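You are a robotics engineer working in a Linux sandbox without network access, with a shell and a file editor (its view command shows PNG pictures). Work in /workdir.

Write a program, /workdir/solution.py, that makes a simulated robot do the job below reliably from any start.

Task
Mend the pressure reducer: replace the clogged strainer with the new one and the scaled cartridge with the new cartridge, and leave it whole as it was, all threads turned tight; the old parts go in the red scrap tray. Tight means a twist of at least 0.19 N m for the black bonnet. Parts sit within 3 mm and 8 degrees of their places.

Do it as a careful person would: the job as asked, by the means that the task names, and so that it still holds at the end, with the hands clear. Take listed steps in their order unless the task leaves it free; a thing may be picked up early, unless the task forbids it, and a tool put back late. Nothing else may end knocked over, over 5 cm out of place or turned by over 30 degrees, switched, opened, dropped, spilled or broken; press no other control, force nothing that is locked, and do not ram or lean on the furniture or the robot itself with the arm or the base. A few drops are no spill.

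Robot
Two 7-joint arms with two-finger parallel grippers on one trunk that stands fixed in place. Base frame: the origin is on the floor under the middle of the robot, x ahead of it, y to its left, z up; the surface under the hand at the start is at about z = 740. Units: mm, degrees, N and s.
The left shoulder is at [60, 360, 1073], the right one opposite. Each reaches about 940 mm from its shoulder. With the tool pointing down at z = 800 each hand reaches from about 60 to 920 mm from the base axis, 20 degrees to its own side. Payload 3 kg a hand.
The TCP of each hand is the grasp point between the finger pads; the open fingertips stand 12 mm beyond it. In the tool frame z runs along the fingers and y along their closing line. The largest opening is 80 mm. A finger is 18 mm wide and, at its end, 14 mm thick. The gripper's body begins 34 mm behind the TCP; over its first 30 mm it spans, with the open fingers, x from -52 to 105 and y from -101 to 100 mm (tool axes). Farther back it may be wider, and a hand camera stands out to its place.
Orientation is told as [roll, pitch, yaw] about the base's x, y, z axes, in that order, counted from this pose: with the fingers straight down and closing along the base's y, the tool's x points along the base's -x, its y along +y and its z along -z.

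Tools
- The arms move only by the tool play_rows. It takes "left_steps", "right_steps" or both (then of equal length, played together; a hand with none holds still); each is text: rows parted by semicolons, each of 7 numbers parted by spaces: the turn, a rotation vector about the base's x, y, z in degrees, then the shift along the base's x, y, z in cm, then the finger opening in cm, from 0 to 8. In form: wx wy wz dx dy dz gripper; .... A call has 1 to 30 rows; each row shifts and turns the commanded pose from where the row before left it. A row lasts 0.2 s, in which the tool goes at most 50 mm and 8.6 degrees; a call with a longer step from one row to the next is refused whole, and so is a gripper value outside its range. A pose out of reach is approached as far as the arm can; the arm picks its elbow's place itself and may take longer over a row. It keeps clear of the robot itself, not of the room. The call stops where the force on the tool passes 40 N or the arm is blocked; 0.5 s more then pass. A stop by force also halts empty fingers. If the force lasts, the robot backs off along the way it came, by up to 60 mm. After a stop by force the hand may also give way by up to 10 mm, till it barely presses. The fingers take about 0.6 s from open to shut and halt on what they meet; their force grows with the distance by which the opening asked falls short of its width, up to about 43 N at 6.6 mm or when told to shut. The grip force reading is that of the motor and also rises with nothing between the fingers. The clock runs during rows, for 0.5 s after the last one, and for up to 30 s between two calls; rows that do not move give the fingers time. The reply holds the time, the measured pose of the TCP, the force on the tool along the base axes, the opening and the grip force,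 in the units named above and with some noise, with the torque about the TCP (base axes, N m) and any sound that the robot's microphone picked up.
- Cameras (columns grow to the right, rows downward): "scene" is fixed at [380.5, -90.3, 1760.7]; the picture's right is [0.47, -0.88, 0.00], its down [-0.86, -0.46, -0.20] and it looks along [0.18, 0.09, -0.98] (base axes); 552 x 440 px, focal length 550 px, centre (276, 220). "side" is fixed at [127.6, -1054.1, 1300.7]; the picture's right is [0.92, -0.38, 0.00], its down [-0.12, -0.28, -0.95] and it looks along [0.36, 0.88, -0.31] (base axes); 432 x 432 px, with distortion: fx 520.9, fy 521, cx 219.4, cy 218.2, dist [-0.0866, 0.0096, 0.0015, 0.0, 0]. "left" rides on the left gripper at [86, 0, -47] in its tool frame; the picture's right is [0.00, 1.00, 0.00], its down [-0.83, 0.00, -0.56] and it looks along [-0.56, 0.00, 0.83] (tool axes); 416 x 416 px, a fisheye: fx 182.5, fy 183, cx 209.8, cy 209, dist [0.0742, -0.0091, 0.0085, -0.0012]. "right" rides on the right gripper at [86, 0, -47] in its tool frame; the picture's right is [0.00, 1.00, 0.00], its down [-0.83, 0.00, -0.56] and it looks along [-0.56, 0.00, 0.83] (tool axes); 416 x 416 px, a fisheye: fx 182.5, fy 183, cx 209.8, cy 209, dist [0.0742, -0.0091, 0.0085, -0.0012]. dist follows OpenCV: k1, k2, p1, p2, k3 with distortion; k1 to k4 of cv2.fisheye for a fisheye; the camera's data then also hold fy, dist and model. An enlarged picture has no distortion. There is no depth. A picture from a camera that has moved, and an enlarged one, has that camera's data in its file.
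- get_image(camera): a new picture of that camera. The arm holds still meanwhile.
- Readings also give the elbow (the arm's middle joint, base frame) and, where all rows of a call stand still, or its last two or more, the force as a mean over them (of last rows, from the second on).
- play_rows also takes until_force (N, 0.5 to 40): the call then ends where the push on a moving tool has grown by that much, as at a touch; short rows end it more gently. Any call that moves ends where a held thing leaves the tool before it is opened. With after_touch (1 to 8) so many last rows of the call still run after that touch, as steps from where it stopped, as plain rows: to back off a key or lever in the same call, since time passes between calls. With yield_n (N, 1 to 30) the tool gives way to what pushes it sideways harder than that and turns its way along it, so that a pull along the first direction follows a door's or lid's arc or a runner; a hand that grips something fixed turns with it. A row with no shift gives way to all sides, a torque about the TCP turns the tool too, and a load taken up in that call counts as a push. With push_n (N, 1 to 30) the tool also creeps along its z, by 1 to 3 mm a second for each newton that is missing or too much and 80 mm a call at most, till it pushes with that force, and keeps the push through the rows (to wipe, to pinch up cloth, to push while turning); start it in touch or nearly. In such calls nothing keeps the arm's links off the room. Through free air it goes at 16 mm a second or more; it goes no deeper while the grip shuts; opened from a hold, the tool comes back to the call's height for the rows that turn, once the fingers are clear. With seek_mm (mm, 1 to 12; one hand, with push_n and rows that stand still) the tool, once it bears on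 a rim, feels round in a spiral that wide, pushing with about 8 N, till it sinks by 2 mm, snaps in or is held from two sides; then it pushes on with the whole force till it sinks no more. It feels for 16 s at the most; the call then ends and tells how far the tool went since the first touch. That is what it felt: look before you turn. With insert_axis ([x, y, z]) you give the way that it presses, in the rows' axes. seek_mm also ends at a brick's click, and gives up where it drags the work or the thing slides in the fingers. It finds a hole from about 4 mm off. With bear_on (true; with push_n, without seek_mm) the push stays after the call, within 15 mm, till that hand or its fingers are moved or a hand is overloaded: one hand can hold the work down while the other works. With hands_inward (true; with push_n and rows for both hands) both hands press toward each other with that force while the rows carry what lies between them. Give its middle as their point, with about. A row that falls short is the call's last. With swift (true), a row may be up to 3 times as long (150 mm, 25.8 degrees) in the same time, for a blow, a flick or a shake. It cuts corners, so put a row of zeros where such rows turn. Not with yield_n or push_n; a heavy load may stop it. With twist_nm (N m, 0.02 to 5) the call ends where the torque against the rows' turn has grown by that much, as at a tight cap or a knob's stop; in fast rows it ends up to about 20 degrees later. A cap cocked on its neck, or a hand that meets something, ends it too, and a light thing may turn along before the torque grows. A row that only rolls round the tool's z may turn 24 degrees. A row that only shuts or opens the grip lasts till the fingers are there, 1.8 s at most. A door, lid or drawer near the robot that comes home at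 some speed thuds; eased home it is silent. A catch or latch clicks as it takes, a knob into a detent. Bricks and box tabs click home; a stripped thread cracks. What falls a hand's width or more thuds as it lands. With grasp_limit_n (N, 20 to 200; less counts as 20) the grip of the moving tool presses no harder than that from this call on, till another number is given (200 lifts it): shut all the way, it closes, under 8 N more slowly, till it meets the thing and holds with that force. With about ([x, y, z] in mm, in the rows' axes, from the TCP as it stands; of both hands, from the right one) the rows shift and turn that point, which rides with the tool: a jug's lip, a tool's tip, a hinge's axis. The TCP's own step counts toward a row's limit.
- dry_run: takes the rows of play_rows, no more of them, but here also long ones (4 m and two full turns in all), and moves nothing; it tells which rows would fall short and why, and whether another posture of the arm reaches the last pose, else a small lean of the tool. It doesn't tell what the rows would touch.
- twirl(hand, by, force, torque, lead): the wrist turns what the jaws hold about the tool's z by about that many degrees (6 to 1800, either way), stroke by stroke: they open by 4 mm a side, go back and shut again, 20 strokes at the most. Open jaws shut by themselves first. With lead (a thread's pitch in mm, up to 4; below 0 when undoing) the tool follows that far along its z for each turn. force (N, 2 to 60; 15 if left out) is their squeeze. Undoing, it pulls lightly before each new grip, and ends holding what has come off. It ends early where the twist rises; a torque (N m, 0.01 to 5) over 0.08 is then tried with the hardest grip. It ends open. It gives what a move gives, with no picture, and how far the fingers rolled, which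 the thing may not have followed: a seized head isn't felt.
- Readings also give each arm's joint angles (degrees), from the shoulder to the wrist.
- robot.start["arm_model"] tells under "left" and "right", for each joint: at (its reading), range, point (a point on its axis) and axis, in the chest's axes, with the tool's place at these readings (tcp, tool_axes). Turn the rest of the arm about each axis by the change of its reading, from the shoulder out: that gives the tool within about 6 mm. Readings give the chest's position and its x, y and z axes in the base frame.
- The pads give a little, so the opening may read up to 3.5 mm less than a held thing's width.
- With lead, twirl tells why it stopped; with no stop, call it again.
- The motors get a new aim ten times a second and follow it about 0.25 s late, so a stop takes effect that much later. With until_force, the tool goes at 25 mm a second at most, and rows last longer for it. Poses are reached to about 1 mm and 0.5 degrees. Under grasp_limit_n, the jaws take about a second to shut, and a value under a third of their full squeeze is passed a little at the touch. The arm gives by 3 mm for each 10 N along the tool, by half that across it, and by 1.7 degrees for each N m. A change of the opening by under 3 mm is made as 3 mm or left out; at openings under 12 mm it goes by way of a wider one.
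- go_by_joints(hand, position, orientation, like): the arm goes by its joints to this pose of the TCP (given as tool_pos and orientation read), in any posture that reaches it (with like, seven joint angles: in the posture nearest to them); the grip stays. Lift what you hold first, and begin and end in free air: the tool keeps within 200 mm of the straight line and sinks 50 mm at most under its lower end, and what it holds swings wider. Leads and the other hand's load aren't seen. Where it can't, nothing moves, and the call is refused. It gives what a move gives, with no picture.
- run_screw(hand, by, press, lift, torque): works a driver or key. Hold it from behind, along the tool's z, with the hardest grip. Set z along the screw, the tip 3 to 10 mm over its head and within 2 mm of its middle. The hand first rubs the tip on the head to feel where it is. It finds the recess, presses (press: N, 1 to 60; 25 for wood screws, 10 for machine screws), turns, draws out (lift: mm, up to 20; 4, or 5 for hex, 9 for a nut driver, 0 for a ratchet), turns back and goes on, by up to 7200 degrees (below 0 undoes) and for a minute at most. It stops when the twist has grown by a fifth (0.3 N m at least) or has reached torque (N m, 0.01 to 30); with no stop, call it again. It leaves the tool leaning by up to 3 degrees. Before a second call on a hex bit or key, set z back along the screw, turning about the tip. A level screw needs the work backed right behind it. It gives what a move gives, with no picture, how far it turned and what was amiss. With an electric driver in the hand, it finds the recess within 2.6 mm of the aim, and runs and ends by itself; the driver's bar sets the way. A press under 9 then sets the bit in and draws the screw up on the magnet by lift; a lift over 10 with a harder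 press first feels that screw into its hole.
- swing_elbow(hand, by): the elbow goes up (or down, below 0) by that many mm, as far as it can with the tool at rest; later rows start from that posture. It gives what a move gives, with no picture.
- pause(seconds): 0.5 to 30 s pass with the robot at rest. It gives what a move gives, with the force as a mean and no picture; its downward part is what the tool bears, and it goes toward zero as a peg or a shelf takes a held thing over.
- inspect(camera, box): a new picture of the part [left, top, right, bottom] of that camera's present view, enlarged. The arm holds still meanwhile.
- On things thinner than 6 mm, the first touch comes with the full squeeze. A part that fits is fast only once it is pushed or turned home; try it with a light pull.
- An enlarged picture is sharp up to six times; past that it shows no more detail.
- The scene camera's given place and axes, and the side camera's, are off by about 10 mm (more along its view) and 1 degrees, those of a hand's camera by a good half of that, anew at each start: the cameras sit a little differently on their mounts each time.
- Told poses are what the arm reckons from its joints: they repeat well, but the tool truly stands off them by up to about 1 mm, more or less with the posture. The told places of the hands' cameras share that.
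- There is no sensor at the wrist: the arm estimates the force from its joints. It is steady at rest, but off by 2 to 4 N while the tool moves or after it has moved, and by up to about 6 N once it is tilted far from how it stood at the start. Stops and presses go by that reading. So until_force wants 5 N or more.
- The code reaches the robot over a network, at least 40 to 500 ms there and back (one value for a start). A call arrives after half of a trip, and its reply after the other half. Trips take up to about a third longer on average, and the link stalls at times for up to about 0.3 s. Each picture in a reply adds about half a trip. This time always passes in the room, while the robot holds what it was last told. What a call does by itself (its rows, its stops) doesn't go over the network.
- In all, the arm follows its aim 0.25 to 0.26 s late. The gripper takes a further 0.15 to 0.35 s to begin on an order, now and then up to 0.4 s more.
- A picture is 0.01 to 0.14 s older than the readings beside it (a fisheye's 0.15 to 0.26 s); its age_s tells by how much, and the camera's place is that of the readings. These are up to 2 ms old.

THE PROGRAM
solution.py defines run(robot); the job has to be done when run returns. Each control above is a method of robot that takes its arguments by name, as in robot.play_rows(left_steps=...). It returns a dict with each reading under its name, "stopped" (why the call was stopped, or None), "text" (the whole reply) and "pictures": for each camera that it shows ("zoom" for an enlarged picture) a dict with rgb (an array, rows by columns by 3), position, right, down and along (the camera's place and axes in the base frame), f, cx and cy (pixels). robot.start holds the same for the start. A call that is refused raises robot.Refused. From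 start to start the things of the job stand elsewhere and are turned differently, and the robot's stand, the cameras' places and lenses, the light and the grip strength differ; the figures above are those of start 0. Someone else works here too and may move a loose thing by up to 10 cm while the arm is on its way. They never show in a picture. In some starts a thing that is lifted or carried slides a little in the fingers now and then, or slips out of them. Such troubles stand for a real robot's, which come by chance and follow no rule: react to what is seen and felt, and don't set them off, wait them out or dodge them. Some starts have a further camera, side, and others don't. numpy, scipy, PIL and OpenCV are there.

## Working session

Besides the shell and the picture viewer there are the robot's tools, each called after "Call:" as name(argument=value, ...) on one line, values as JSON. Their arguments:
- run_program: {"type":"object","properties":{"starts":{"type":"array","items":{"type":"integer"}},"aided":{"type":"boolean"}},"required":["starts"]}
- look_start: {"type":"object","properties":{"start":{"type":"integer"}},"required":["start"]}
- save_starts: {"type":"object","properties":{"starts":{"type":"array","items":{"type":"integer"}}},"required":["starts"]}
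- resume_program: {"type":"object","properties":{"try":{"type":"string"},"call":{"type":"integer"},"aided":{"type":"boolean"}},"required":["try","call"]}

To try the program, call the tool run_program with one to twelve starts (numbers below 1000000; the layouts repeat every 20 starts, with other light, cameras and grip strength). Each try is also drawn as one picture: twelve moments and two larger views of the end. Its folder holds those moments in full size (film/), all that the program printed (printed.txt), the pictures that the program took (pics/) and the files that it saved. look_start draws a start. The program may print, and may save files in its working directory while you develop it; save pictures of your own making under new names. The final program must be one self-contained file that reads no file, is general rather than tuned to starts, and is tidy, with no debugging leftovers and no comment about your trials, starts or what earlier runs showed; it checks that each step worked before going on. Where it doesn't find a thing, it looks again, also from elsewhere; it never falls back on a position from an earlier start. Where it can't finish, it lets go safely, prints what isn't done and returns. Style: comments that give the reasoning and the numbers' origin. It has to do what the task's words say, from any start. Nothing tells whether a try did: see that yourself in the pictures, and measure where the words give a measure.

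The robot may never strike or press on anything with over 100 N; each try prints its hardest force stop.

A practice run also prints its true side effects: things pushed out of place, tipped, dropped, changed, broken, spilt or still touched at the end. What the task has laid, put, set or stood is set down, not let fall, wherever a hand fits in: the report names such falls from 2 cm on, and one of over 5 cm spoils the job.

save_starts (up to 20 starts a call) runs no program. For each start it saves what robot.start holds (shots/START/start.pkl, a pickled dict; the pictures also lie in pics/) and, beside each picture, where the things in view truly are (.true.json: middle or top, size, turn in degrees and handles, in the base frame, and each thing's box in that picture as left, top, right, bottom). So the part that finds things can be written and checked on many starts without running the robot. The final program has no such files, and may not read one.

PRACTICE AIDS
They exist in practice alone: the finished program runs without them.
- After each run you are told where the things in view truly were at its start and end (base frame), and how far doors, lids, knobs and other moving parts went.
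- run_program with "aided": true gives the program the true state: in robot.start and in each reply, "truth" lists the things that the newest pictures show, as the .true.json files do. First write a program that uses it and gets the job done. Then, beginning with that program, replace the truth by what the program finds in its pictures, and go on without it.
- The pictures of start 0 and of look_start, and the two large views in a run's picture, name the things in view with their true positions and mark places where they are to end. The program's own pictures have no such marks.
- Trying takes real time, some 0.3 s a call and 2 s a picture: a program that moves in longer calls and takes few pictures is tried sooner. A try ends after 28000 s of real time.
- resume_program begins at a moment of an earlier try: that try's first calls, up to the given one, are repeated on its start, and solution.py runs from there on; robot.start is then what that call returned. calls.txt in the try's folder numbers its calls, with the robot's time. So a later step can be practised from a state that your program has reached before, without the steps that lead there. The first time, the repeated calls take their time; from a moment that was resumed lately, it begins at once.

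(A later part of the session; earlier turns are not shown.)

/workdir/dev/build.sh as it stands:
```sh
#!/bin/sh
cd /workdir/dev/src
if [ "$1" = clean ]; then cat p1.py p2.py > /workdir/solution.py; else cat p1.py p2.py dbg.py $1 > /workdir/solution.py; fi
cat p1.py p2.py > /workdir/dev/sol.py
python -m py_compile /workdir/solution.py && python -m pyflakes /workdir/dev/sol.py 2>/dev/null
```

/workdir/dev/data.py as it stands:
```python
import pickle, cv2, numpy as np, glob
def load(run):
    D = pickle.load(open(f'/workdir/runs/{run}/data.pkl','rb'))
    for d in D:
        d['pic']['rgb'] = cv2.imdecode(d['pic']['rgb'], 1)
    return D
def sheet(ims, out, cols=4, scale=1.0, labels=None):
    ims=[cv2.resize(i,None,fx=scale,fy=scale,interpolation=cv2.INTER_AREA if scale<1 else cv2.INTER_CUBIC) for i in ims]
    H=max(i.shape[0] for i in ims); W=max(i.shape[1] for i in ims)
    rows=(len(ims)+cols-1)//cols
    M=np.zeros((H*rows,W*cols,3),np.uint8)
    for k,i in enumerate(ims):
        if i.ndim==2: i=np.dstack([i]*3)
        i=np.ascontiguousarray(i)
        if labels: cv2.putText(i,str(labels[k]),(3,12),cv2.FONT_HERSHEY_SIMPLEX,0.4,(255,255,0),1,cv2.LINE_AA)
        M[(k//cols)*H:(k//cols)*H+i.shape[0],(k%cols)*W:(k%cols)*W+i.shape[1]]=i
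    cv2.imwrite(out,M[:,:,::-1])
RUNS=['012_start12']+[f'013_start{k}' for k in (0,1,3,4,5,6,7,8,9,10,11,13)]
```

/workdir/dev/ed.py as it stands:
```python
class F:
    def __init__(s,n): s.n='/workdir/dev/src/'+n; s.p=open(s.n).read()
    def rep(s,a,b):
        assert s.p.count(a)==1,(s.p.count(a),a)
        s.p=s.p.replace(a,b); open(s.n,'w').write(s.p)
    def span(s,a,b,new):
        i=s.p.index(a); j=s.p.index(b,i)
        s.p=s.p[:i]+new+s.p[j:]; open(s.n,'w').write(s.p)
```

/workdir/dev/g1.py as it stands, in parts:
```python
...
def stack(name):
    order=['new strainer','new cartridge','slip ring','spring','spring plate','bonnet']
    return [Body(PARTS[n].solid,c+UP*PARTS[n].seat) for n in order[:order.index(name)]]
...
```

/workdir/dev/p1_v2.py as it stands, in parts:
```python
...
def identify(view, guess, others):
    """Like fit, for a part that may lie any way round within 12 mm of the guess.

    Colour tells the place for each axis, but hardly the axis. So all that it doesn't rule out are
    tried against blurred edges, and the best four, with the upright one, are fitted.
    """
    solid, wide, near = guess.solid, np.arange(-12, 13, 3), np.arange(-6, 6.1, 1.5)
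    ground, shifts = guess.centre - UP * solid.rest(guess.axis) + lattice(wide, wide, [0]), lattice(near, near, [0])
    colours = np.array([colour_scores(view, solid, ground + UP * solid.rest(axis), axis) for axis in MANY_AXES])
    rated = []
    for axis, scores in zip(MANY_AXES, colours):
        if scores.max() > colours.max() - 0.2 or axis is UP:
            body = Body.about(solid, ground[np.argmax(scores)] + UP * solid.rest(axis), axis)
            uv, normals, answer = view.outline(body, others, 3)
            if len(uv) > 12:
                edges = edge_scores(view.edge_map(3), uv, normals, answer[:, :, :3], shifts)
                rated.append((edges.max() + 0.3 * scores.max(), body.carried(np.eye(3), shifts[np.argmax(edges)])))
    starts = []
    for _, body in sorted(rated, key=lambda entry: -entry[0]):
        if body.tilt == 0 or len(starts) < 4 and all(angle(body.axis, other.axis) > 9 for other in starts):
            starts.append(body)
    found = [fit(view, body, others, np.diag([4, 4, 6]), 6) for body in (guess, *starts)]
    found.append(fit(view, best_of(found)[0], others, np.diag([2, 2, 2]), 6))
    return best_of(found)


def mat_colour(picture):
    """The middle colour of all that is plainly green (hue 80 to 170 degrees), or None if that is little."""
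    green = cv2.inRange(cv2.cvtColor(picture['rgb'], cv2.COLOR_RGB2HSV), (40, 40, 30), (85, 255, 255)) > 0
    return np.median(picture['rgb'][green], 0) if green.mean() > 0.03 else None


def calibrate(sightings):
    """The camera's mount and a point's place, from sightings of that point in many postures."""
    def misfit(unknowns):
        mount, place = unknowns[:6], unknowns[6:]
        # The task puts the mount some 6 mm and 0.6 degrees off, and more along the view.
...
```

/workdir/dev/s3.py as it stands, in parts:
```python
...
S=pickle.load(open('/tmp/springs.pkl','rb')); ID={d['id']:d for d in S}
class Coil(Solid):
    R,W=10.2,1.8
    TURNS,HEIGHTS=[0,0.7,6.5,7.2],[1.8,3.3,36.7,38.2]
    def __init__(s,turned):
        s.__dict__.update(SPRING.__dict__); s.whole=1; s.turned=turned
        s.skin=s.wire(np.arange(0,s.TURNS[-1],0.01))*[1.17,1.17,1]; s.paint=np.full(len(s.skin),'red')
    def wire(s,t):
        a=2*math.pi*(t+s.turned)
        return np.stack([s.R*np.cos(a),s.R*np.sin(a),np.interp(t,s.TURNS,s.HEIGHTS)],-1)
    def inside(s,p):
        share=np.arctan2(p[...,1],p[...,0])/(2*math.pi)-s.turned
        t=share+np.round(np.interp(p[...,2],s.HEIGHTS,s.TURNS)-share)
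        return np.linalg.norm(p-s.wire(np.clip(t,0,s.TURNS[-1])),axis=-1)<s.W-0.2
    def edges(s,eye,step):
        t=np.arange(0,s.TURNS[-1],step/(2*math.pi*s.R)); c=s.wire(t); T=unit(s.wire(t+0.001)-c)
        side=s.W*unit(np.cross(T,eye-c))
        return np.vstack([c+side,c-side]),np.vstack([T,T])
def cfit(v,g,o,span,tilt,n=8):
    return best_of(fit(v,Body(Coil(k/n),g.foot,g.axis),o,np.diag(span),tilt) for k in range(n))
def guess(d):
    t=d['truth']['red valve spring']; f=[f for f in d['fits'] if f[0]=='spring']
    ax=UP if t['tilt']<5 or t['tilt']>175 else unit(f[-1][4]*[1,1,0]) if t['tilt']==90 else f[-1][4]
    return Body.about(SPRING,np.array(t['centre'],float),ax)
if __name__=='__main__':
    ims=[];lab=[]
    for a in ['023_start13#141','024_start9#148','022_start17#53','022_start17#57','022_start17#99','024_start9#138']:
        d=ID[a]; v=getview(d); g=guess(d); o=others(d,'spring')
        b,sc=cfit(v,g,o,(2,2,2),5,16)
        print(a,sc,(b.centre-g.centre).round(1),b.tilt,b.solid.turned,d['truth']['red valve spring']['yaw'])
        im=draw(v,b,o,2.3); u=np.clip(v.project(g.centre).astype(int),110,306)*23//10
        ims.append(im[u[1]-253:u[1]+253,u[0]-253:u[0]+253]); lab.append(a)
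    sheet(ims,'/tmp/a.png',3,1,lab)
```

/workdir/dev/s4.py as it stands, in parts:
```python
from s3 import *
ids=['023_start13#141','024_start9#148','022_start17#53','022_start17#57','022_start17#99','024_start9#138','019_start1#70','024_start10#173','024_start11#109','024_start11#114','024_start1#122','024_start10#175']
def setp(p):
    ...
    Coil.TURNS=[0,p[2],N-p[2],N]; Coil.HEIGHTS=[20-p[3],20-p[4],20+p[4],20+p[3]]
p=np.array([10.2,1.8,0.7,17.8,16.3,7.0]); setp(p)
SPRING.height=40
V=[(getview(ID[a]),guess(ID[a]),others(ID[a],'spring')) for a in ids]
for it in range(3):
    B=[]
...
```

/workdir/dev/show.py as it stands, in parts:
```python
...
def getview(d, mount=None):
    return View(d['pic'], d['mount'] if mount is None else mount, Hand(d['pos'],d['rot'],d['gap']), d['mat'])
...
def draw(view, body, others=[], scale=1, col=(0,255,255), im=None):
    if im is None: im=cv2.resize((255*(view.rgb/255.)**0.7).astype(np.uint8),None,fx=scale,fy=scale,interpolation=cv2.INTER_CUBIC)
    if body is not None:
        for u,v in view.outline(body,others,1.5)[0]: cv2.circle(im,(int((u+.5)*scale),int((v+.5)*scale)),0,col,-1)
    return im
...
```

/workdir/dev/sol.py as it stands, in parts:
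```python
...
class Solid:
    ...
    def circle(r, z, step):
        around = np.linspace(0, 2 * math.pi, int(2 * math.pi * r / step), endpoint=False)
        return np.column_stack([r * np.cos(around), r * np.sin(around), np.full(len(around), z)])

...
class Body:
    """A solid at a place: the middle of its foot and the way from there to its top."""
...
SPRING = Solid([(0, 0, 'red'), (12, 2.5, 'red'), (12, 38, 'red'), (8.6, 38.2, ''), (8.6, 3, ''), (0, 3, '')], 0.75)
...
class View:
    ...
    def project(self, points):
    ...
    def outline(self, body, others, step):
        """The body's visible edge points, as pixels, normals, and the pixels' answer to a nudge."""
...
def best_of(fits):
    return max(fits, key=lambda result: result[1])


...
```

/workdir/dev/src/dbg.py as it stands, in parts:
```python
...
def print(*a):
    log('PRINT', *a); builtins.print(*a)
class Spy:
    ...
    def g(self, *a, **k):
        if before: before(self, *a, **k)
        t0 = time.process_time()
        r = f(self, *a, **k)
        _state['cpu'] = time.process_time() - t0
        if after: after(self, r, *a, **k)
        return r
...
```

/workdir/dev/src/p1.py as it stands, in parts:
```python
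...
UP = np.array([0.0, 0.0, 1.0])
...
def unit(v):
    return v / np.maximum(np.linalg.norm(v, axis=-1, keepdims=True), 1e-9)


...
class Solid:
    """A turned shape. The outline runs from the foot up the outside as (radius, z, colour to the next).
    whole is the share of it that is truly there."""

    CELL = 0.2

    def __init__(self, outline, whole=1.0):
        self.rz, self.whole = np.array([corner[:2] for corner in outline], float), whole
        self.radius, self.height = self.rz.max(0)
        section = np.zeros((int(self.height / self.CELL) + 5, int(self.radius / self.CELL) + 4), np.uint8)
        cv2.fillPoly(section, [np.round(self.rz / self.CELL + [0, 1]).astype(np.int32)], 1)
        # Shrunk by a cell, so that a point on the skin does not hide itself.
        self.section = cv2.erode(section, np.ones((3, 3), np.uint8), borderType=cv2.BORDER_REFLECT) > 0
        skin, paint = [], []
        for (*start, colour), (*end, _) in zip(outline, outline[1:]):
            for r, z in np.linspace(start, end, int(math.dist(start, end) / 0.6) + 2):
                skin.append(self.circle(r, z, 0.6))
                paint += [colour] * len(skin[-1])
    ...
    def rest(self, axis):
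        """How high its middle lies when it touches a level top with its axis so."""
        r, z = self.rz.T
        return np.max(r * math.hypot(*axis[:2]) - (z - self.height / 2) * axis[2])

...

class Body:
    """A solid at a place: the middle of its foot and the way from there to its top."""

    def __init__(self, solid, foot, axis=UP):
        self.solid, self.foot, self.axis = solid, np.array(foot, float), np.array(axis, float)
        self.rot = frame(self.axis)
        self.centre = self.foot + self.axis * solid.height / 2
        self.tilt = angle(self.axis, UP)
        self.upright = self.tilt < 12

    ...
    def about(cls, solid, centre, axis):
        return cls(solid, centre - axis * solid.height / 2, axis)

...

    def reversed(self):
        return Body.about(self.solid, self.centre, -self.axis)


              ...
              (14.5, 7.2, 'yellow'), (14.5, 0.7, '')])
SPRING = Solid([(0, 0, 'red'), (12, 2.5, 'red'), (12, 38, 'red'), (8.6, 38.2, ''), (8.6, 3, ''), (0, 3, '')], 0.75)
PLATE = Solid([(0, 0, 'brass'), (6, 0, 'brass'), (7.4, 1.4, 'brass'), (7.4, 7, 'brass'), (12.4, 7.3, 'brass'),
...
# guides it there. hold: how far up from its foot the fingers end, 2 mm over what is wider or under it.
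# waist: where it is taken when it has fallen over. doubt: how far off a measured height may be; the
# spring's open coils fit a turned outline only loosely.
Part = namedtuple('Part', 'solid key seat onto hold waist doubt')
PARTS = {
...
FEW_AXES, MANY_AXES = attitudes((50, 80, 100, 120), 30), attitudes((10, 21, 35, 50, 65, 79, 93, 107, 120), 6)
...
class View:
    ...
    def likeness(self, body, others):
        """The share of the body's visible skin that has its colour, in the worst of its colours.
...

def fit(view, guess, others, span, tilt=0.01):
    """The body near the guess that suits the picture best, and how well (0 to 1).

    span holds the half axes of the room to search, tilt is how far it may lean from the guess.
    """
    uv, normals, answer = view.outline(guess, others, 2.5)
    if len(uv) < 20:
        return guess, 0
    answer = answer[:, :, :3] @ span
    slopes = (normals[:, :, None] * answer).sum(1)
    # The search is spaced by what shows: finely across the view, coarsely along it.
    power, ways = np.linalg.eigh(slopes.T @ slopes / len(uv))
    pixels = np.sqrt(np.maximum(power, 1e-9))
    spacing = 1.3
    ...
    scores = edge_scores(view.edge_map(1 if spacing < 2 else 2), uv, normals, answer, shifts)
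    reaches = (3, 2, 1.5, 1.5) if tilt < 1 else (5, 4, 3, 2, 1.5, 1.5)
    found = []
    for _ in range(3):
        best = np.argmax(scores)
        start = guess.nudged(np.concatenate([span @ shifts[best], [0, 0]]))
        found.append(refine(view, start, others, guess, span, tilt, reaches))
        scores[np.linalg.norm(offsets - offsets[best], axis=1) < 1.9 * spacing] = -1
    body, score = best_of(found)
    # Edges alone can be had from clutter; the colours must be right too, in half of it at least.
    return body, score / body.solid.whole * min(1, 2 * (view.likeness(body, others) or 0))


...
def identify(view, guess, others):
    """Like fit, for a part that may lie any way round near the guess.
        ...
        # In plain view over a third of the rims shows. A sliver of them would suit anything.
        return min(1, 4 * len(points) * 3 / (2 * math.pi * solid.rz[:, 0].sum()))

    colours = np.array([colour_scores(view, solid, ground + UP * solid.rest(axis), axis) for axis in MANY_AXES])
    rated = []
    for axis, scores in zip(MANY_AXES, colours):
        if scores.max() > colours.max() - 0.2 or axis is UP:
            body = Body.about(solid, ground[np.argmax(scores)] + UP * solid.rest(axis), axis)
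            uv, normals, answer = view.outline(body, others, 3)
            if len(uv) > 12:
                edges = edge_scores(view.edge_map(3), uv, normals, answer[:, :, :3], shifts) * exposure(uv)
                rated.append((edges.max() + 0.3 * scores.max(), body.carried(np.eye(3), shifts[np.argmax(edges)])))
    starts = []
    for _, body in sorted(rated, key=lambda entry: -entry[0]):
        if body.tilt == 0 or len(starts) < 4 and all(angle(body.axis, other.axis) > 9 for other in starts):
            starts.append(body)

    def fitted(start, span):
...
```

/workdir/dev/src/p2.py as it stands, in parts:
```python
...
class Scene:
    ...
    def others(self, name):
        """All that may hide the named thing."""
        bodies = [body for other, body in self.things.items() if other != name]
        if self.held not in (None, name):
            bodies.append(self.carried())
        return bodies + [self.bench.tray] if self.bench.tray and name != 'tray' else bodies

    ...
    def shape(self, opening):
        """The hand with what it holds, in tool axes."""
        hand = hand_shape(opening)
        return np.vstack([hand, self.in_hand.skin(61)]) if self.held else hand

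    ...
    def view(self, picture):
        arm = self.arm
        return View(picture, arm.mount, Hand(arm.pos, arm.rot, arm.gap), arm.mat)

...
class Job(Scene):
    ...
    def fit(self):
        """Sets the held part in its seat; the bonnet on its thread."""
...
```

View /tmp/a.png

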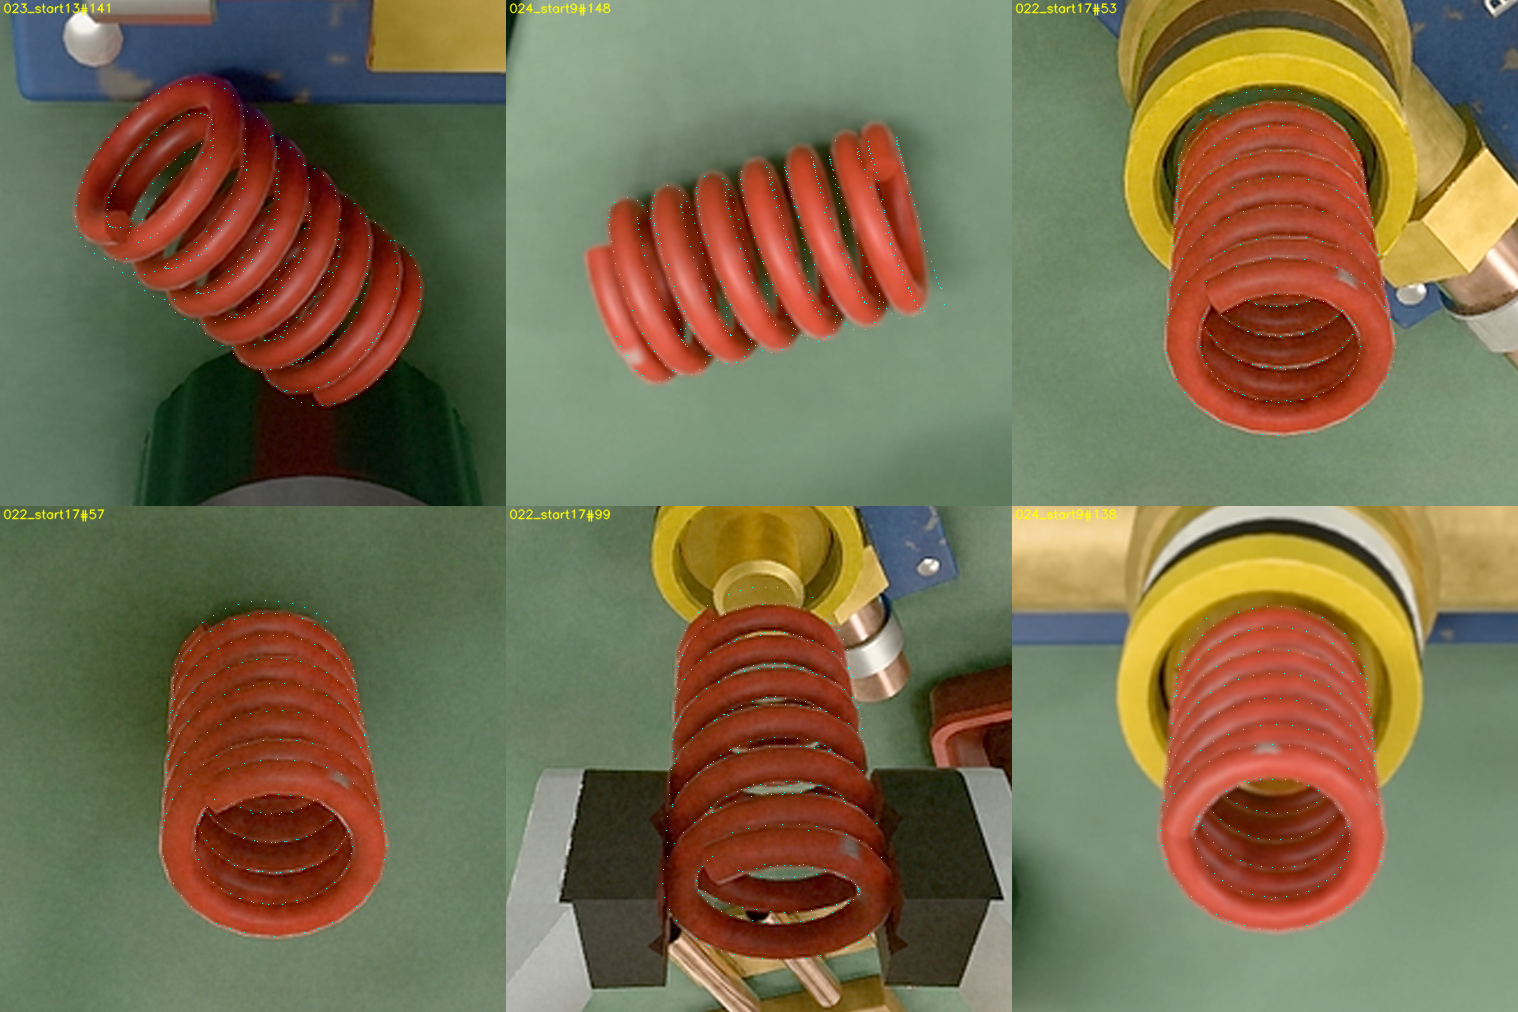

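```bash
cd /workdir/dev && sed -i "s/'019_start1#70',//" s4.py && OMP_NUM_THREADS=1 python s4.py
```

```text
[10.23  1.8   0.72 17.79 16.23  6.99]
[10.24  1.82  0.75 17.81 16.08  6.97]
[10.27  1.85  0.8  17.91 15.84  6.95]
023_start13#141 0.43 [-1.2 -0.5 -0.9] 104.7 80
024_start9#148 0.5 [-0.6  0.4  0.7] 89.6 90
022_start17#53 0.57 [-0.4  0.8 -0.3] 0.1 0
022_start17#57 0.57 [-1.1  0.5  0.3] 0.1 0
022_start17#99 0.58 [-0.5  0.6  0.2] 0.4 0
024_start9#138 0.51 [ 0.1  0.5 -0.5] 0.6 0
024_start10#173 0.61 [-0.3  0.1  0.2] 88.9 90
024_start11#109 0.59 [ 0.3 -0.5  0.4] 90.3 90
024_start11#114 0.55 [-0.8 -0.7  0.1] 17.3 162
024_start1#122 0.58 [ 0.  -0.6  1.1] 89.7 90
024_start10#175 0.44 [-0.3  0.2  1. ] 51.2 48
```

```bash
cd /workdir/dev && sed -i "s/p=np.array(\[10.2,1.8,0.7,17.8,16.3,7.0\])/p=np.array(eval(sys.argv[1]))/; s/for it in range(3)/for it in range(6)/; s/^from s3 import \*/from s3 import *\nimport sys/" s4.py && export OMP_NUM_THREADS=1 OPENBLAS_NUM_THREADS=1; (python s4.py "[10.27,1.85,0.8,17.9,15.8,7.0]" > /tmp/o1 &  python s4.py "[10.2,1.9,1.0,18.1,14.8,7.0]" > /tmp/o2; wait); paste /tmp/o1 /tmp/o2
```

```text
[10.29  1.87  0.82 17.9  15.73  6.99]	[10.23  1.89  0.96 18.06 15.08  6.98]
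[10.3   1.87  0.84 17.87 15.7   6.97]	[10.34  1.9   0.91 18.14 15.38  6.97]
[10.3   1.87  0.86 17.88 15.66  6.99]	[10.36  1.91  0.9  18.1  15.45  6.97]
[10.38  1.88  0.88 18.01 15.63  7.  ]	[10.34  1.89  0.86 17.99 15.58  6.94]
[10.39  1.88  0.89 18.02 15.64  7.02]	[10.32  1.89  0.85 18.02 15.57  6.92]
[10.45  1.88  0.88 18.03 15.64  7.01]	[10.36  1.9   0.84 17.96 15.65  6.91]
023_start13#141 0.41 [-1.1  0.3  0.1] 106.7 80	023_start13#141 0.43 [-1.2 -0.5 -1.2] 104.9 80
024_start9#148 0.5 [-1.5  1.5 -0.1] 90.3 90	024_start9#148 0.49 [ 0.4 -0.2 -0.5] 89.1 90
022_start17#53 0.57 [ 0.1  1.3 -1.5] 0.7 0	022_start17#53 0.56 [-0.2  1.  -0.8] 0.4 0
022_start17#57 0.56 [-0.8  1.3 -1.2] 0.3 0	022_start17#57 0.56 [-1.   1.  -0.1] 0.2 0
022_start17#99 0.55 [-0.4  1.  -0.2] 0.2 0	022_start17#99 0.57 [-0.5  1.1 -0.2] 0.2 0
024_start9#138 0.47 [ 0.6  0.5 -1.5] 0.9 0	024_start9#138 0.5 [ 0.5  0.6 -1.1] 0.7 0
024_start10#173 0.6 [ 0.   0.5 -0.4] 88.6 90	024_start10#173 0.61 [-0.   0.4 -0.3] 88.7 90
024_start11#109 0.61 [ 0.6 -0.4  0.1] 89.9 90	024_start11#109 0.61 [ 0.8 -0.4 -0.1] 89.9 90
024_start11#114 0.55 [-0.4 -1.3 -0.2] 17.5 162	024_start11#114 0.54 [-0.2 -1.2 -0.1] 16.9 162
024_start1#122 0.59 [ 0.6 -0.3  0.2] 90.0 90	024_start1#122 0.59 [ 0.5 -0.3  0.3] 89.8 90
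024_start10#175 0.43 [-0.1  0.7  0.6] 50.7 48	024_start10#175 0.43 [ 0.2  1.2 -0.9] 54.1 48
```

View /tmp/a.png

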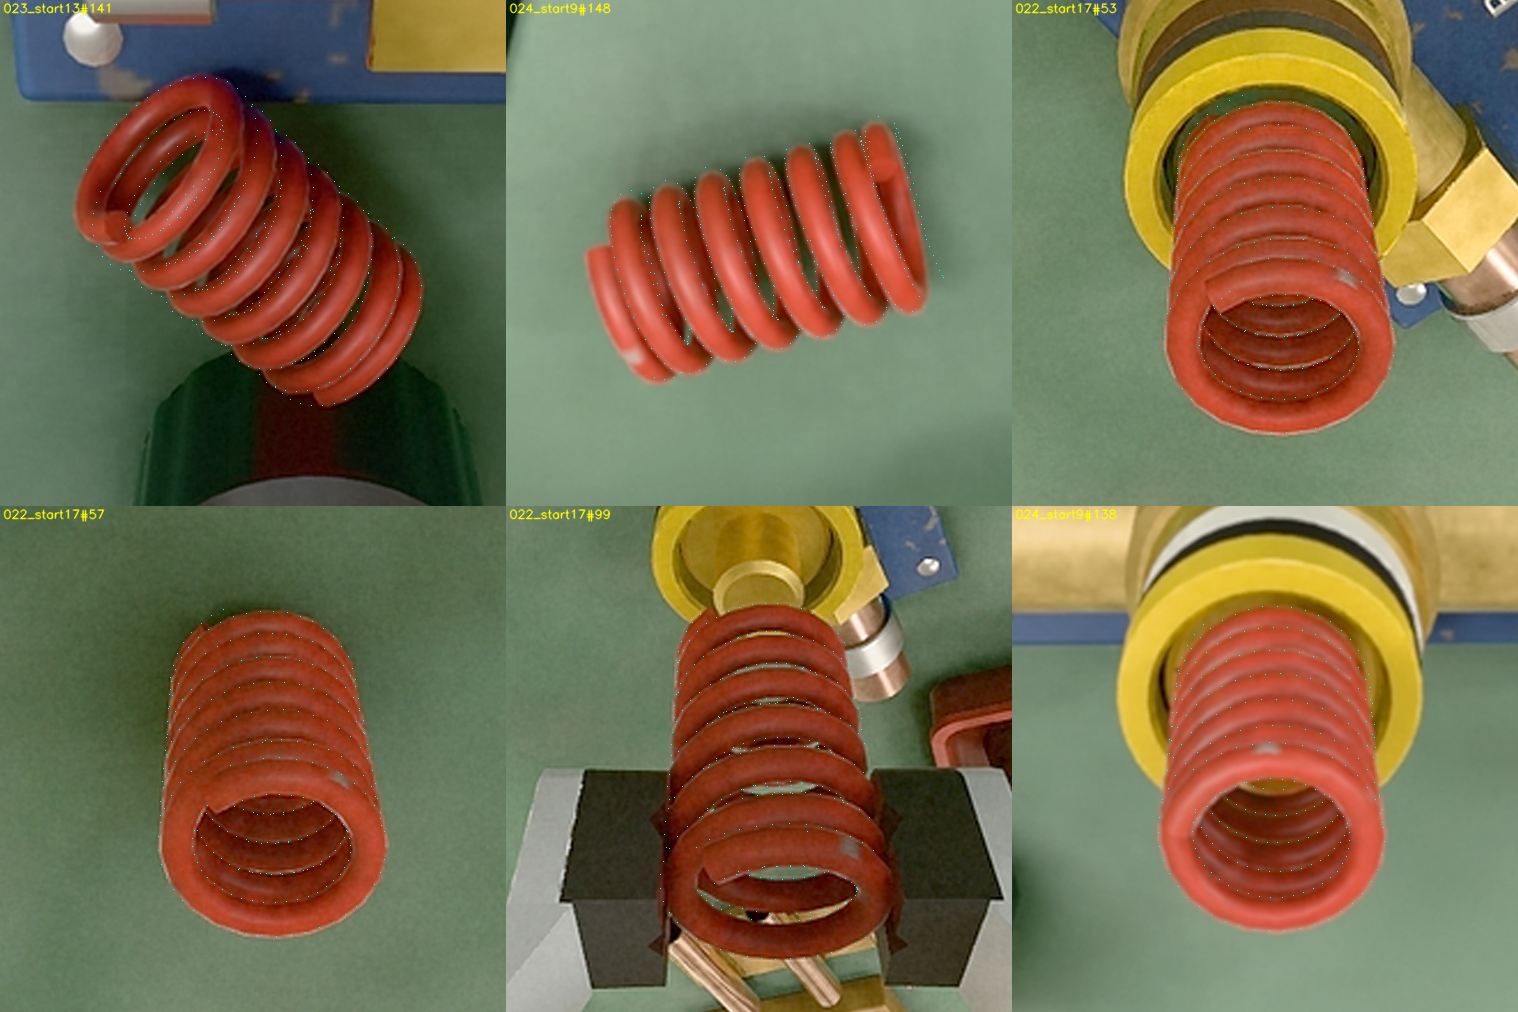

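```bash
cd /workdir/dev && cat > s5.py <<'EOF'
from s3 import *
def setp(p):
    Coil.R,Coil.W=p[0],p[1]; N=p[5]
    Coil.TURNS=[0,p[2],N-p[2],N]; Coil.HEIGHTS=[20-p[3],20-p[4],20+p[4],20+p[3]]
setp([10.25,1.85,0.8,17.9,15.8,7.0]); SPRING.height=40
ims=[]
for a in ['024_start9#148','024_start10#173','024_start11#109','024_start1#122','023_start13#141','024_start10#175']:
    d=ID[a]; v=getview(d); g=guess(d); o=others(d,'spring')
    R=[fit(v,Body(Coil(k/16),g.foot,g.axis),o,np.diag((3,3,3)),5) for k in range(16)]
    print(a,[round(r[1],2) for r in R]); b=best_of(R)[0]
    im=draw(v,None,o,2.6)
    for u,w in v.outline(b,o,0.8)[0]: cv2.circle(im,(int((u+.5)*2.6),int((w+.5)*2.6)),1,(0,255,255),-1)
    u=np.clip(v.project(g.centre).astype(int),110,306)*26//10
    ims.append(im[u[1]-253:u[1]+253,u[0]-253:u[0]+253])
sheet(ims,'/tmp/a.png',3,1)
EOF
OMP_NUM_THREADS=1 python s5.py | sed 's/np.float64//g'
```

```text
024_start9#148 [(0.47), (0.48), (0.4), (0.42), (0.42), (0.39), (0.34), (0.35), (0.39), (0.38), (0.38), (0.38), (0.38), (0.42), (0.45), (0.44)]
024_start10#173 [(0.56), (0.53), (0.53), (0.51), (0.51), (0.49), (0.5), (0.51), (0.51), (0.52), (0.52), (0.55), (0.56), (0.59), (0.61), (0.58)]
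024_start11#109 [(0.57), (0.59), (0.6), (0.6), (0.58), (0.55), (0.52), (0.52), (0.52), (0.5), (0.51), (0.52), (0.54), (0.54), (0.53), (0.55)]
024_start1#122 [(0.49), (0.54), (0.58), (0.58), (0.57), (0.55), (0.51), (0.49), (0.47), (0.45), (0.46), (0.46), (0.46), (0.48), (0.48), (0.48)]
023_start13#141 [(0.38), (0.37), (0.38), (0.39), (0.4), (0.41), (0.39), (0.39), (0.4), (0.39), (0.36), (0.4), (0.38), (0.39), (0.38), (0.41)]
024_start10#175 [(0.43), (0.44), (0.43), (0.4), (0.37), (0.38), (0.4), (0.4), (0.4), (0.4), (0.4), (0.4), (0.4), (0.4), (0.42), (0.43)]
```

View /tmp/a.png

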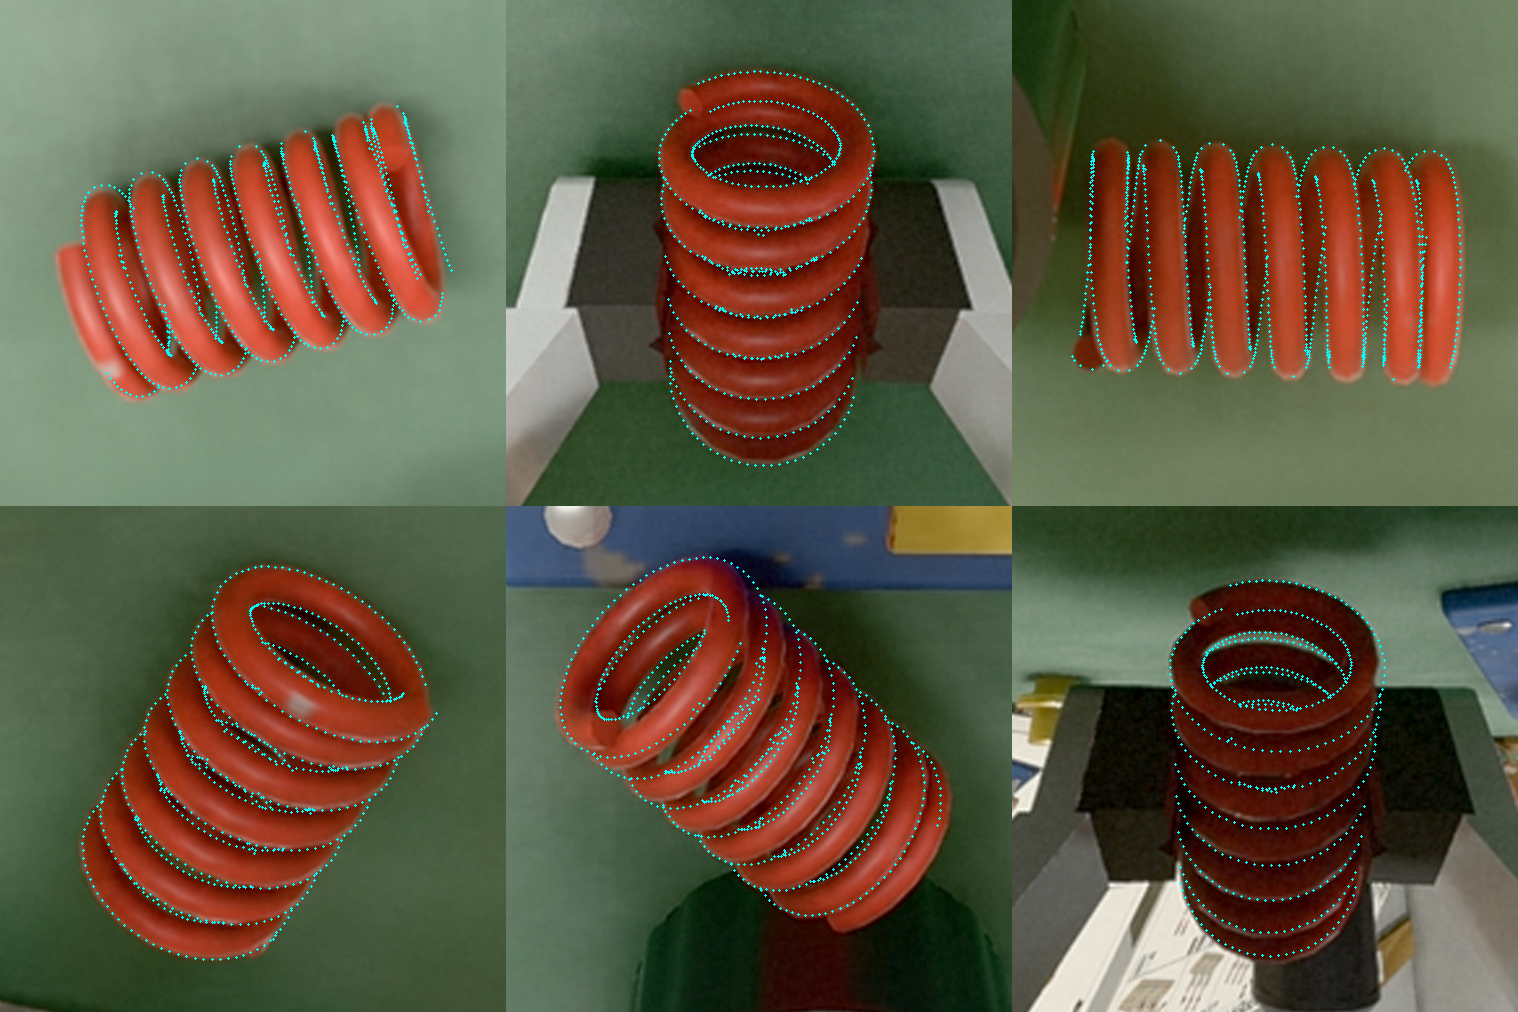

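```bash
cd /workdir/dev && python - <<'EOF'
from ed import F
f=F('p1.py')
f.rep('''    """A turned shape. The outline runs from the foot up the outside as (radius, z, colour to the next).
    whole is the share of it that is truly there."""

    CELL = 0.2

    def __init__(self, outline, whole=1.0):
        self.rz, self.whole = np.array([corner[:2] for corner in outline], float), whole
''','''    """A turned shape. The outline runs from the foot up the outside as (radius, z, colour to the next).
    If it only stands in for a finer shape, guises holds that at its different turns."""

    CELL = 0.2
    CLARITY = 1.0   # how much of its edges shows at best

    def __init__(self, outline, guises=None):
        self.rz, self.guises = np.array([corner[:2] for corner in outline], float), guises or [self]
''')
f.rep('''class Body:
''','''class Coil(Solid):
    """The spring's wire, with its end at a share of a turn: seven turns, of which the outer ones are closed."""

    OUTLINE = [(0, 0, 'red'), (12, 0.5, 'red'), (12, 39.5, 'red'), (8.6, 40, ''), (8.6, 1, ''), (0, 1, '')]
    MIDDLE, WIRE, TURNS, HEIGHTS = 10.25, 1.85, (0, 0.8, 6.2, 7), (2.1, 4.2, 35.8, 37.9)
    CLARITY = 0.8   # many of its edges are red on red

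    def __init__(self, share):
        super().__init__(self.OUTLINE)
        self.share = share

    def wire(self, turns):
        around = 2 * math.pi * (turns + self.share)
        return np.stack([self.MIDDLE * np.cos(around), self.MIDDLE * np.sin(around),
                         np.interp(turns, self.TURNS, self.HEIGHTS)], -1)

    def inside(self, points):
        inside = abs(np.hypot(points[..., 0], points[..., 1]) - self.MIDDLE) < self.WIRE
        x, y, z = points[inside].T
        share = np.arctan2(y, x) / (2 * math.pi) - self.share
        turns = np.clip(share + np.round(np.interp(z, self.HEIGHTS, self.TURNS) - share), 0, self.TURNS[-1])
        inside[inside] = np.linalg.norm(points[inside] - self.wire(turns), axis=-1) < self.WIRE - self.CELL
        return inside

    def edges(self, eye, step):
        turns = np.arange(0, self.TURNS[-1], step / (2 * math.pi * self.MIDDLE))
        middle = self.wire(turns)
        tangents = unit(self.wire(turns + 0.001) - middle)
        aside = self.WIRE * unit(np.cross(tangents, eye - middle))
        return np.vstack([middle + aside, middle - aside]), np.vstack([tangents, tangents])


class Body:
''')
f.rep('''SPRING = Solid([(0, 0, 'red'), (12, 2.5, 'red'), (12, 38, 'red'), (8.6, 38.2, ''), (8.6, 3, ''), (0, 3, '')], 0.75)''',
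'''SPRING = Solid(Coil.OUTLINE, [Coil(sixth / 6) for sixth in range(6)])''')
f.rep('''    def reversed(self):''','''    def shaped(self, solid):
        return Body(solid, self.foot, self.axis)

    def reversed(self):''')
f.rep('''def fit(view, guess, others, span, tilt=0.01):
    """The body near the guess that suits the picture best, and how well (0 to 1).

    span holds the half axes of the room to search, tilt is how far it may lean from the guess.
    """
''','''def search(view, guess, others, span, tilt):
    """Slides the outline over the picture, and refines the three best places."""
''')
f.rep('''    body, score = best_of(found)
    # Edges alone can be had from clutter; the colours must be right too, in half of it at least.
    return body, score / body.solid.whole * min(1, 2 * (view.likeness(body, others) or 0))
''','''    return best_of(found)


def fit(view, guess, others, span, tilt=0.01):
    """The body near the guess that suits the picture best, and how well (0 to 1).

    span holds the half axes of the room to search, tilt is how far it may lean from the guess.
    """
    body, score = best_of(search(view, guess.shaped(guise), others, span, tilt) for guise in guess.solid.guises)
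    body, score = body.shaped(guess.solid), score / body.solid.CLARITY
    # Edges alone can be had from clutter; the colours must be right too, in half of it at least.
    return body, score * min(1, 2 * (view.likeness(body, others) or 0))
''')
f.rep("uv, normals, answer = view.outline(body, others, 3)\n","uv, normals, answer = view.outline(body.shaped(solid.guises[0]), others, 3)\n")
f.rep('''# waist: where it is taken when it has fallen over. doubt: how far off a measured height may be; the
# spring's open coils fit a turned outline only loosely.
''','''# waist: where it is taken when it has fallen over. doubt: how far off a measured height may be.
''')
EOF
./build.sh x3.py; cat > s6.py <<'EOF'
from show import *
import pickle, sol, time, sys
from multiprocessing import Pool
S=pickle.load(open('/tmp/springs.pkl','rb'))
def one(k):
    d=S[k]; t=d['truth']['red valve spring']; c=np.array(t['centre'],float); v=getview(d); rng=np.random.default_rng(k); o=others(d,'spring')
    t0=time.process_time(); up=t['tilt']<5 or t['tilt']>175
    if MODE=='up':
        if not up or not d['on'] or k%3: return
        g=Body.about(SPRING,c+rng.normal(0,1,3)*[2.5,2.5,1.5],UP)
        b,sc=fit(v,g,o,np.diag((8,8,4) if not d['held']=='spring' else (7,7,8)),3)
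    else:
        if d['held']=='spring' or up and k%8: return
        ax=FEW_AXES[rng.integers(len(FEW_AXES))]
        if not d['on']:
            f=[f for f in d['fits'] if f[0]=='spring']
            if not f: return
            g=Body(SPRING,f[-1][1],f[-1][2])
        elif c[2]>800: g=Body.about(SPRING,c,UP)
        else: g=Body.about(SPRING,np.array([*(c[:2]+rng.normal(0,4,2)),740.5+SPRING.rest(ax)]),ax)
        b,sc=identify(v,g,o)
    tl=min(abs(b.tilt-t['tilt']),abs(180-b.tilt-t['tilt']))
    return d['id'],d['on'],t['tilt'],round(tl,1),round(float(sc),2),(b.centre-c).round(1),round(time.process_time()-t0,1),int(np.linalg.norm(v.eye-c))
MODE=sys.argv[1]
with Pool(2) as p: R=[r for r in p.map(one,range(len(S)),1) if r]
bad=[r for r in R if not r[1] or r[3]>3 or abs(r[5]).max()>2.2 or r[4]<0.5]
for r in bad: print(*r)
G=[r for r in R if not any(r is b for b in bad)]
print(len(bad),len(R),'cpu',np.mean([r[6] for r in R]),'err',np.mean([r[5] for r in G],0).round(2),np.std([r[5] for r in G],0).round(2),'sc',np.percentile([r[4] for r in G],[0,50,100]))
EOF
export OMP_NUM_THREADS=1 OPENBLAS_NUM_THREADS=1; time python s6.py up; time python s6.py any
```

```text
021_start0#37 True 3 2.1 0.55 [ 2.1  1.1 -2.3] 1.3 113
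021_start9#85 True 0 1.2 0.56 [-3.7 -0.1  1.6] 1.2 113
023_start11#48 True 0 0.9 0.58 [ 0.4 -1.6  2.5] 1.2 121
023_start13#98 True 0 0.4 0.56 [ 0.8 -0.2  3.3] 1.1 142
023_start6#72 True 0 0.0 0.0 [-4.2 -1.6 -2. ] 0.0 246
023_start8#102 True 1 0.6 0.59 [-2.6 -0.1  1.8] 1.3 99
6 73 cpu 1.1246575342465752 err [-0.39  0.03  0.36] [0.68 0.7  0.9 ] sc [0.55 0.68 0.83]
019_start1#68 True 90 0.6 0.65 [-0.5  1.   2.5] 9.8 374
019_start1#70 True 90 0.6 0.74 [-0.2 -0.3  3.3] 10.5 243
020_start8#72 True 0 9.3 0.6 [2.3 1.  5.2] 8.4 214
021_start3#108 False 0 33.0 0.26 [-30.9 265.  -85.9] 10.0 291
024_start1#103 True 90 0.0 0.69 [0.4 2.2 2.9] 9.1 317
024_start1#118 True 90 0.2 0.74 [-0.7 -0.9  2.6] 8.6 326
024_start1#119 True 90 9.1 0.48 [-0.3 -0.5  3.1] 9.1 197
024_start1#132 False 90 4.3 0.27 [ 69.  521.3   3.7] 8.7 167
024_start1#133 False 90 28.3 0.34 [ 74.1 272.5   5.1] 8.5 167
024_start1#134 False 90 30.5 0.22 [ 73.5 299.4  12.7] 9.0 338
024_start1#135 False 90 18.7 0.24 [ 84.7 309.2  12.7] 9.2 206
024_start1#143 False 90 43.3 0.22 [ 77.1 297.1  15.5] 8.8 421
024_start1#145 False 90 27.6 0.2 [ 76.2 293.7  12.2] 9.3 431
024_start1#146 False 90 55.2 0.22 [ 77.7 289.9  10.2] 8.0 431
024_start1#147 False 90 87.9 0.25 [ 66.2 531.8  12.4] 8.2 431
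024_start1#148 False 90 53.8 0.33 [ 61.8 535.4   9.8] 8.4 431
024_start1#149 False 90 9.2 0.27 [-10.8 320.6  -0.6] 8.8 431
024_start1#150 False 90 65.7 0.22 [  0.4 324.7   9.6] 9.2 371
024_start1#158 False 90 33.1 0.21 [  2.  323.   15.3] 10.7 424
024_start1#160 False 90 52.9 0.23 [ -9.8 320.6  11.8] 9.8 433
024_start1#161 True 90 10.4 0.6 [2.3 3.5 3.5] 9.1 433
024_start1#162 True 90 0.4 0.66 [-1.1  0.1  2.8] 9.1 197
024_start1#164 True 90 0.1 0.74 [-0.1  1.   2.6] 10.4 158
024_start10#106 False 90 89.5 0.0 [ 28.3 -86.6   6.2] 10.7 148
024_start11#106 True 90 0.8 0.66 [-2.4  0.8  1.3] 9.9 320
024_start11#107 True 90 0.8 0.66 [-2.7  0.7  1.7] 10.2 320
024_start11#108 True 90 0.9 0.65 [-2.6  0.7  1.5] 10.3 320
024_start11#109 True 90 0.2 0.74 [-0.9 -0.2  2.8] 10.4 199
024_start9#144 True 90 7.4 0.47 [-2.5  3.4  9.3] 9.4 155
024_start9#149 True 90 0.4 0.66 [-2.  -0.   2.8] 10.1 189
024_start9#151 False 90 25.7 0.3 [-94.7 287.2   5.7] 8.8 189
024_start9#152 False 90 67.4 0.21 [-117.4  313.6   11.9] 9.4 395
32 74 cpu 8.914864864864864 err [-0.56 -0.25  0.86] [0.9  0.61 0.98] sc [0.59  0.705 0.81 ]
real	0m42.554s
user	1m22.585s
sys	0m0.575s

real	5m37.059s
user	11m0.478s
sys	0m0.427s
```

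```bash
cd /workdir/dev && python - <<'EOF'
from ed import F
f=F('p1.py')
f.rep("10.25, 1.85, (0, 0.8, 6.2, 7), (2.1, 4.2, 35.8, 37.9)","10.3, 1.88, (0, 0.85, 6.15, 7), (2, 4.35, 35.65, 38)")
f.rep("[Coil(sixth / 6) for sixth in range(6)]","[Coil(eighth / 8) for eighth in range(8)]")
EOF
./build.sh x3.py; export OMP_NUM_THREADS=1 OPENBLAS_NUM_THREADS=1; time python s6.py up; python - <<'EOF'
import sys; sys.argv=['x']
from s3 import *
import cProfile,pstats,sol
d=ID['022_start17#53']; v=getview(d); g=guess(d); o=others(d,'spring')
pr=cProfile.Profile(); pr.enable(); sol.fit(v,g,o,np.diag((8,8,4)),3); pr.disable()
pstats.Stats(pr).sort_stats('cumtime').print_stats(12)
EOF
```

```text
021_start0#37 True 3 0.7 0.56 [ 5.   1.7 -4.8] 1.9 113
021_start5#82 True 2 0.7 0.6 [-2.9  0.7  2.3] 1.7 115
021_start9#85 True 0 0.9 0.57 [-3.2 -0.2  1.6] 1.7 113
023_start13#136 True 0 0.1 0.71 [ 0.4 -0.1 -2.3] 1.5 136
023_start6#72 True 0 0.0 0.0 [-4.2 -1.6 -2. ] 0.1 246
5 73 cpu 1.6054794520547944 err [-0.15  0.16 -0.1 ] [0.73 0.66 0.91] sc [0.56  0.685 0.83 ]
         229025 function calls (229009 primitive calls) in 1.632 seconds

   Ordered by: cumulative time
   List reduced from 182 to 12 due to restriction <12>

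   ncalls  tottime  percall  cumtime  percall filename:lineno(function)
        1    0.000    0.000    1.632    1.632 /workdir/dev/sol.py:487(fit)
      9/1    0.000    0.000    1.612    1.612 /workdir/dev/sol.py:434(best_of)
      9/1    0.000    0.000    1.612    1.612 {built-in method builtins.max}
        9    0.000    0.000    1.612    0.179 /workdir/dev/sol.py:492(<genexpr>)
        8    0.003    0.000    1.610    0.201 /workdir/dev/sol.py:460(search)
       24    0.021    0.001    1.493    0.062 /workdir/dev/sol.py:438(refine)
      152    0.015    0.000    1.360    0.009 /workdir/dev/sol.py:386(outline)
      153    0.193    0.001    1.261    0.008 /workdir/dev/sol.py:348(sees)
     1530    0.314    0.000    0.965    0.001 /workdir/dev/sol.py:233(inside)
     1378    0.425    0.000    0.466    0.000 /workdir/dev/sol.py:133(inside)
      152    0.125    0.001    0.185    0.001 /workdir/dev/sol.py:203(inside)
      144    0.028    0.000    0.105    0.001 /workdir/dev/sol.py:397(nearest_edges)


real	1m0.939s
user	1m57.508s
sys	0m0.726s
```

```bash
cd /workdir/dev && cat > s7.py <<'EOF'
from show import *
import pickle,sol
S=pickle.load(open('/tmp/springs.pkl','rb')); ID={d['id']:d for d in S}
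ims=[]
for a in ['021_start0#37','021_start5#82','021_start9#85']:
    d=ID[a]; v=getview(d); t=d['truth']['red valve spring']; g=Body.about(SPRING,np.array(t['centre'],float),UP); o=others(d,'spring')
    R=[search(v,g.shaped(c),o,np.diag((7,7,8)),3) for c in SPRING.guises]
    print(a,d['tag'],[(round(float(r[1]),2),(r[0].centre-g.centre).round(1).tolist()) for r in R]); b=best_of(R)[0]
    im=draw(v,None,o,1.25)
    for u,w in v.outline(b,o,0.8)[0]: cv2.circle(im,(int((u+.5)*1.25),int((w+.5)*1.25)),0,(0,255,255),-1)
    ims.append(im)
sheet(ims,'/tmp/a.png',3,1)
EOF
OMP_NUM_THREADS=1 python s7.py
```

```text
021_start0#37 lower spring [(0.45, [2.5, 1.1, -2.6]), (0.43, [2.4, 1.1, -1.9]), (0.44, [5.4, 1.3, -5.0]), (0.42, [5.3, 1.5, -4.6]), (0.41, [5.3, 1.5, -3.9]), (0.39, [0.9, 0.9, -1.9]), (0.4, [1.0, 1.1, -1.4]), (0.41, [1.5, 1.0, -2.5])]
021_start5#82 lower spring [(0.42, [-2.9, 0.3, 1.0]), (0.46, [-2.9, 0.4, 1.7]), (0.48, [-3.0, 0.7, 2.4]), (0.45, [-2.2, 0.9, 2.4]), (0.45, [-1.4, 0.9, 2.2]), (0.43, [-0.5, 1.0, 1.8]), (0.44, [0.2, 1.0, -2.5]), (0.44, [0.4, 1.1, -2.0])]
021_start9#85 lower spring [(0.43, [-0.1, 0.5, -0.1]), (0.44, [-0.1, 0.5, 0.6]), (0.44, [4.5, 0.9, -3.7]), (0.46, [5.1, 1.0, -3.6]), (0.45, [-0.3, 0.4, -1.6]), (0.45, [-3.3, -0.3, 1.0]), (0.46, [-3.2, -0.2, 1.6]), (0.46, [1.9, 0.6, -1.8])]
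```

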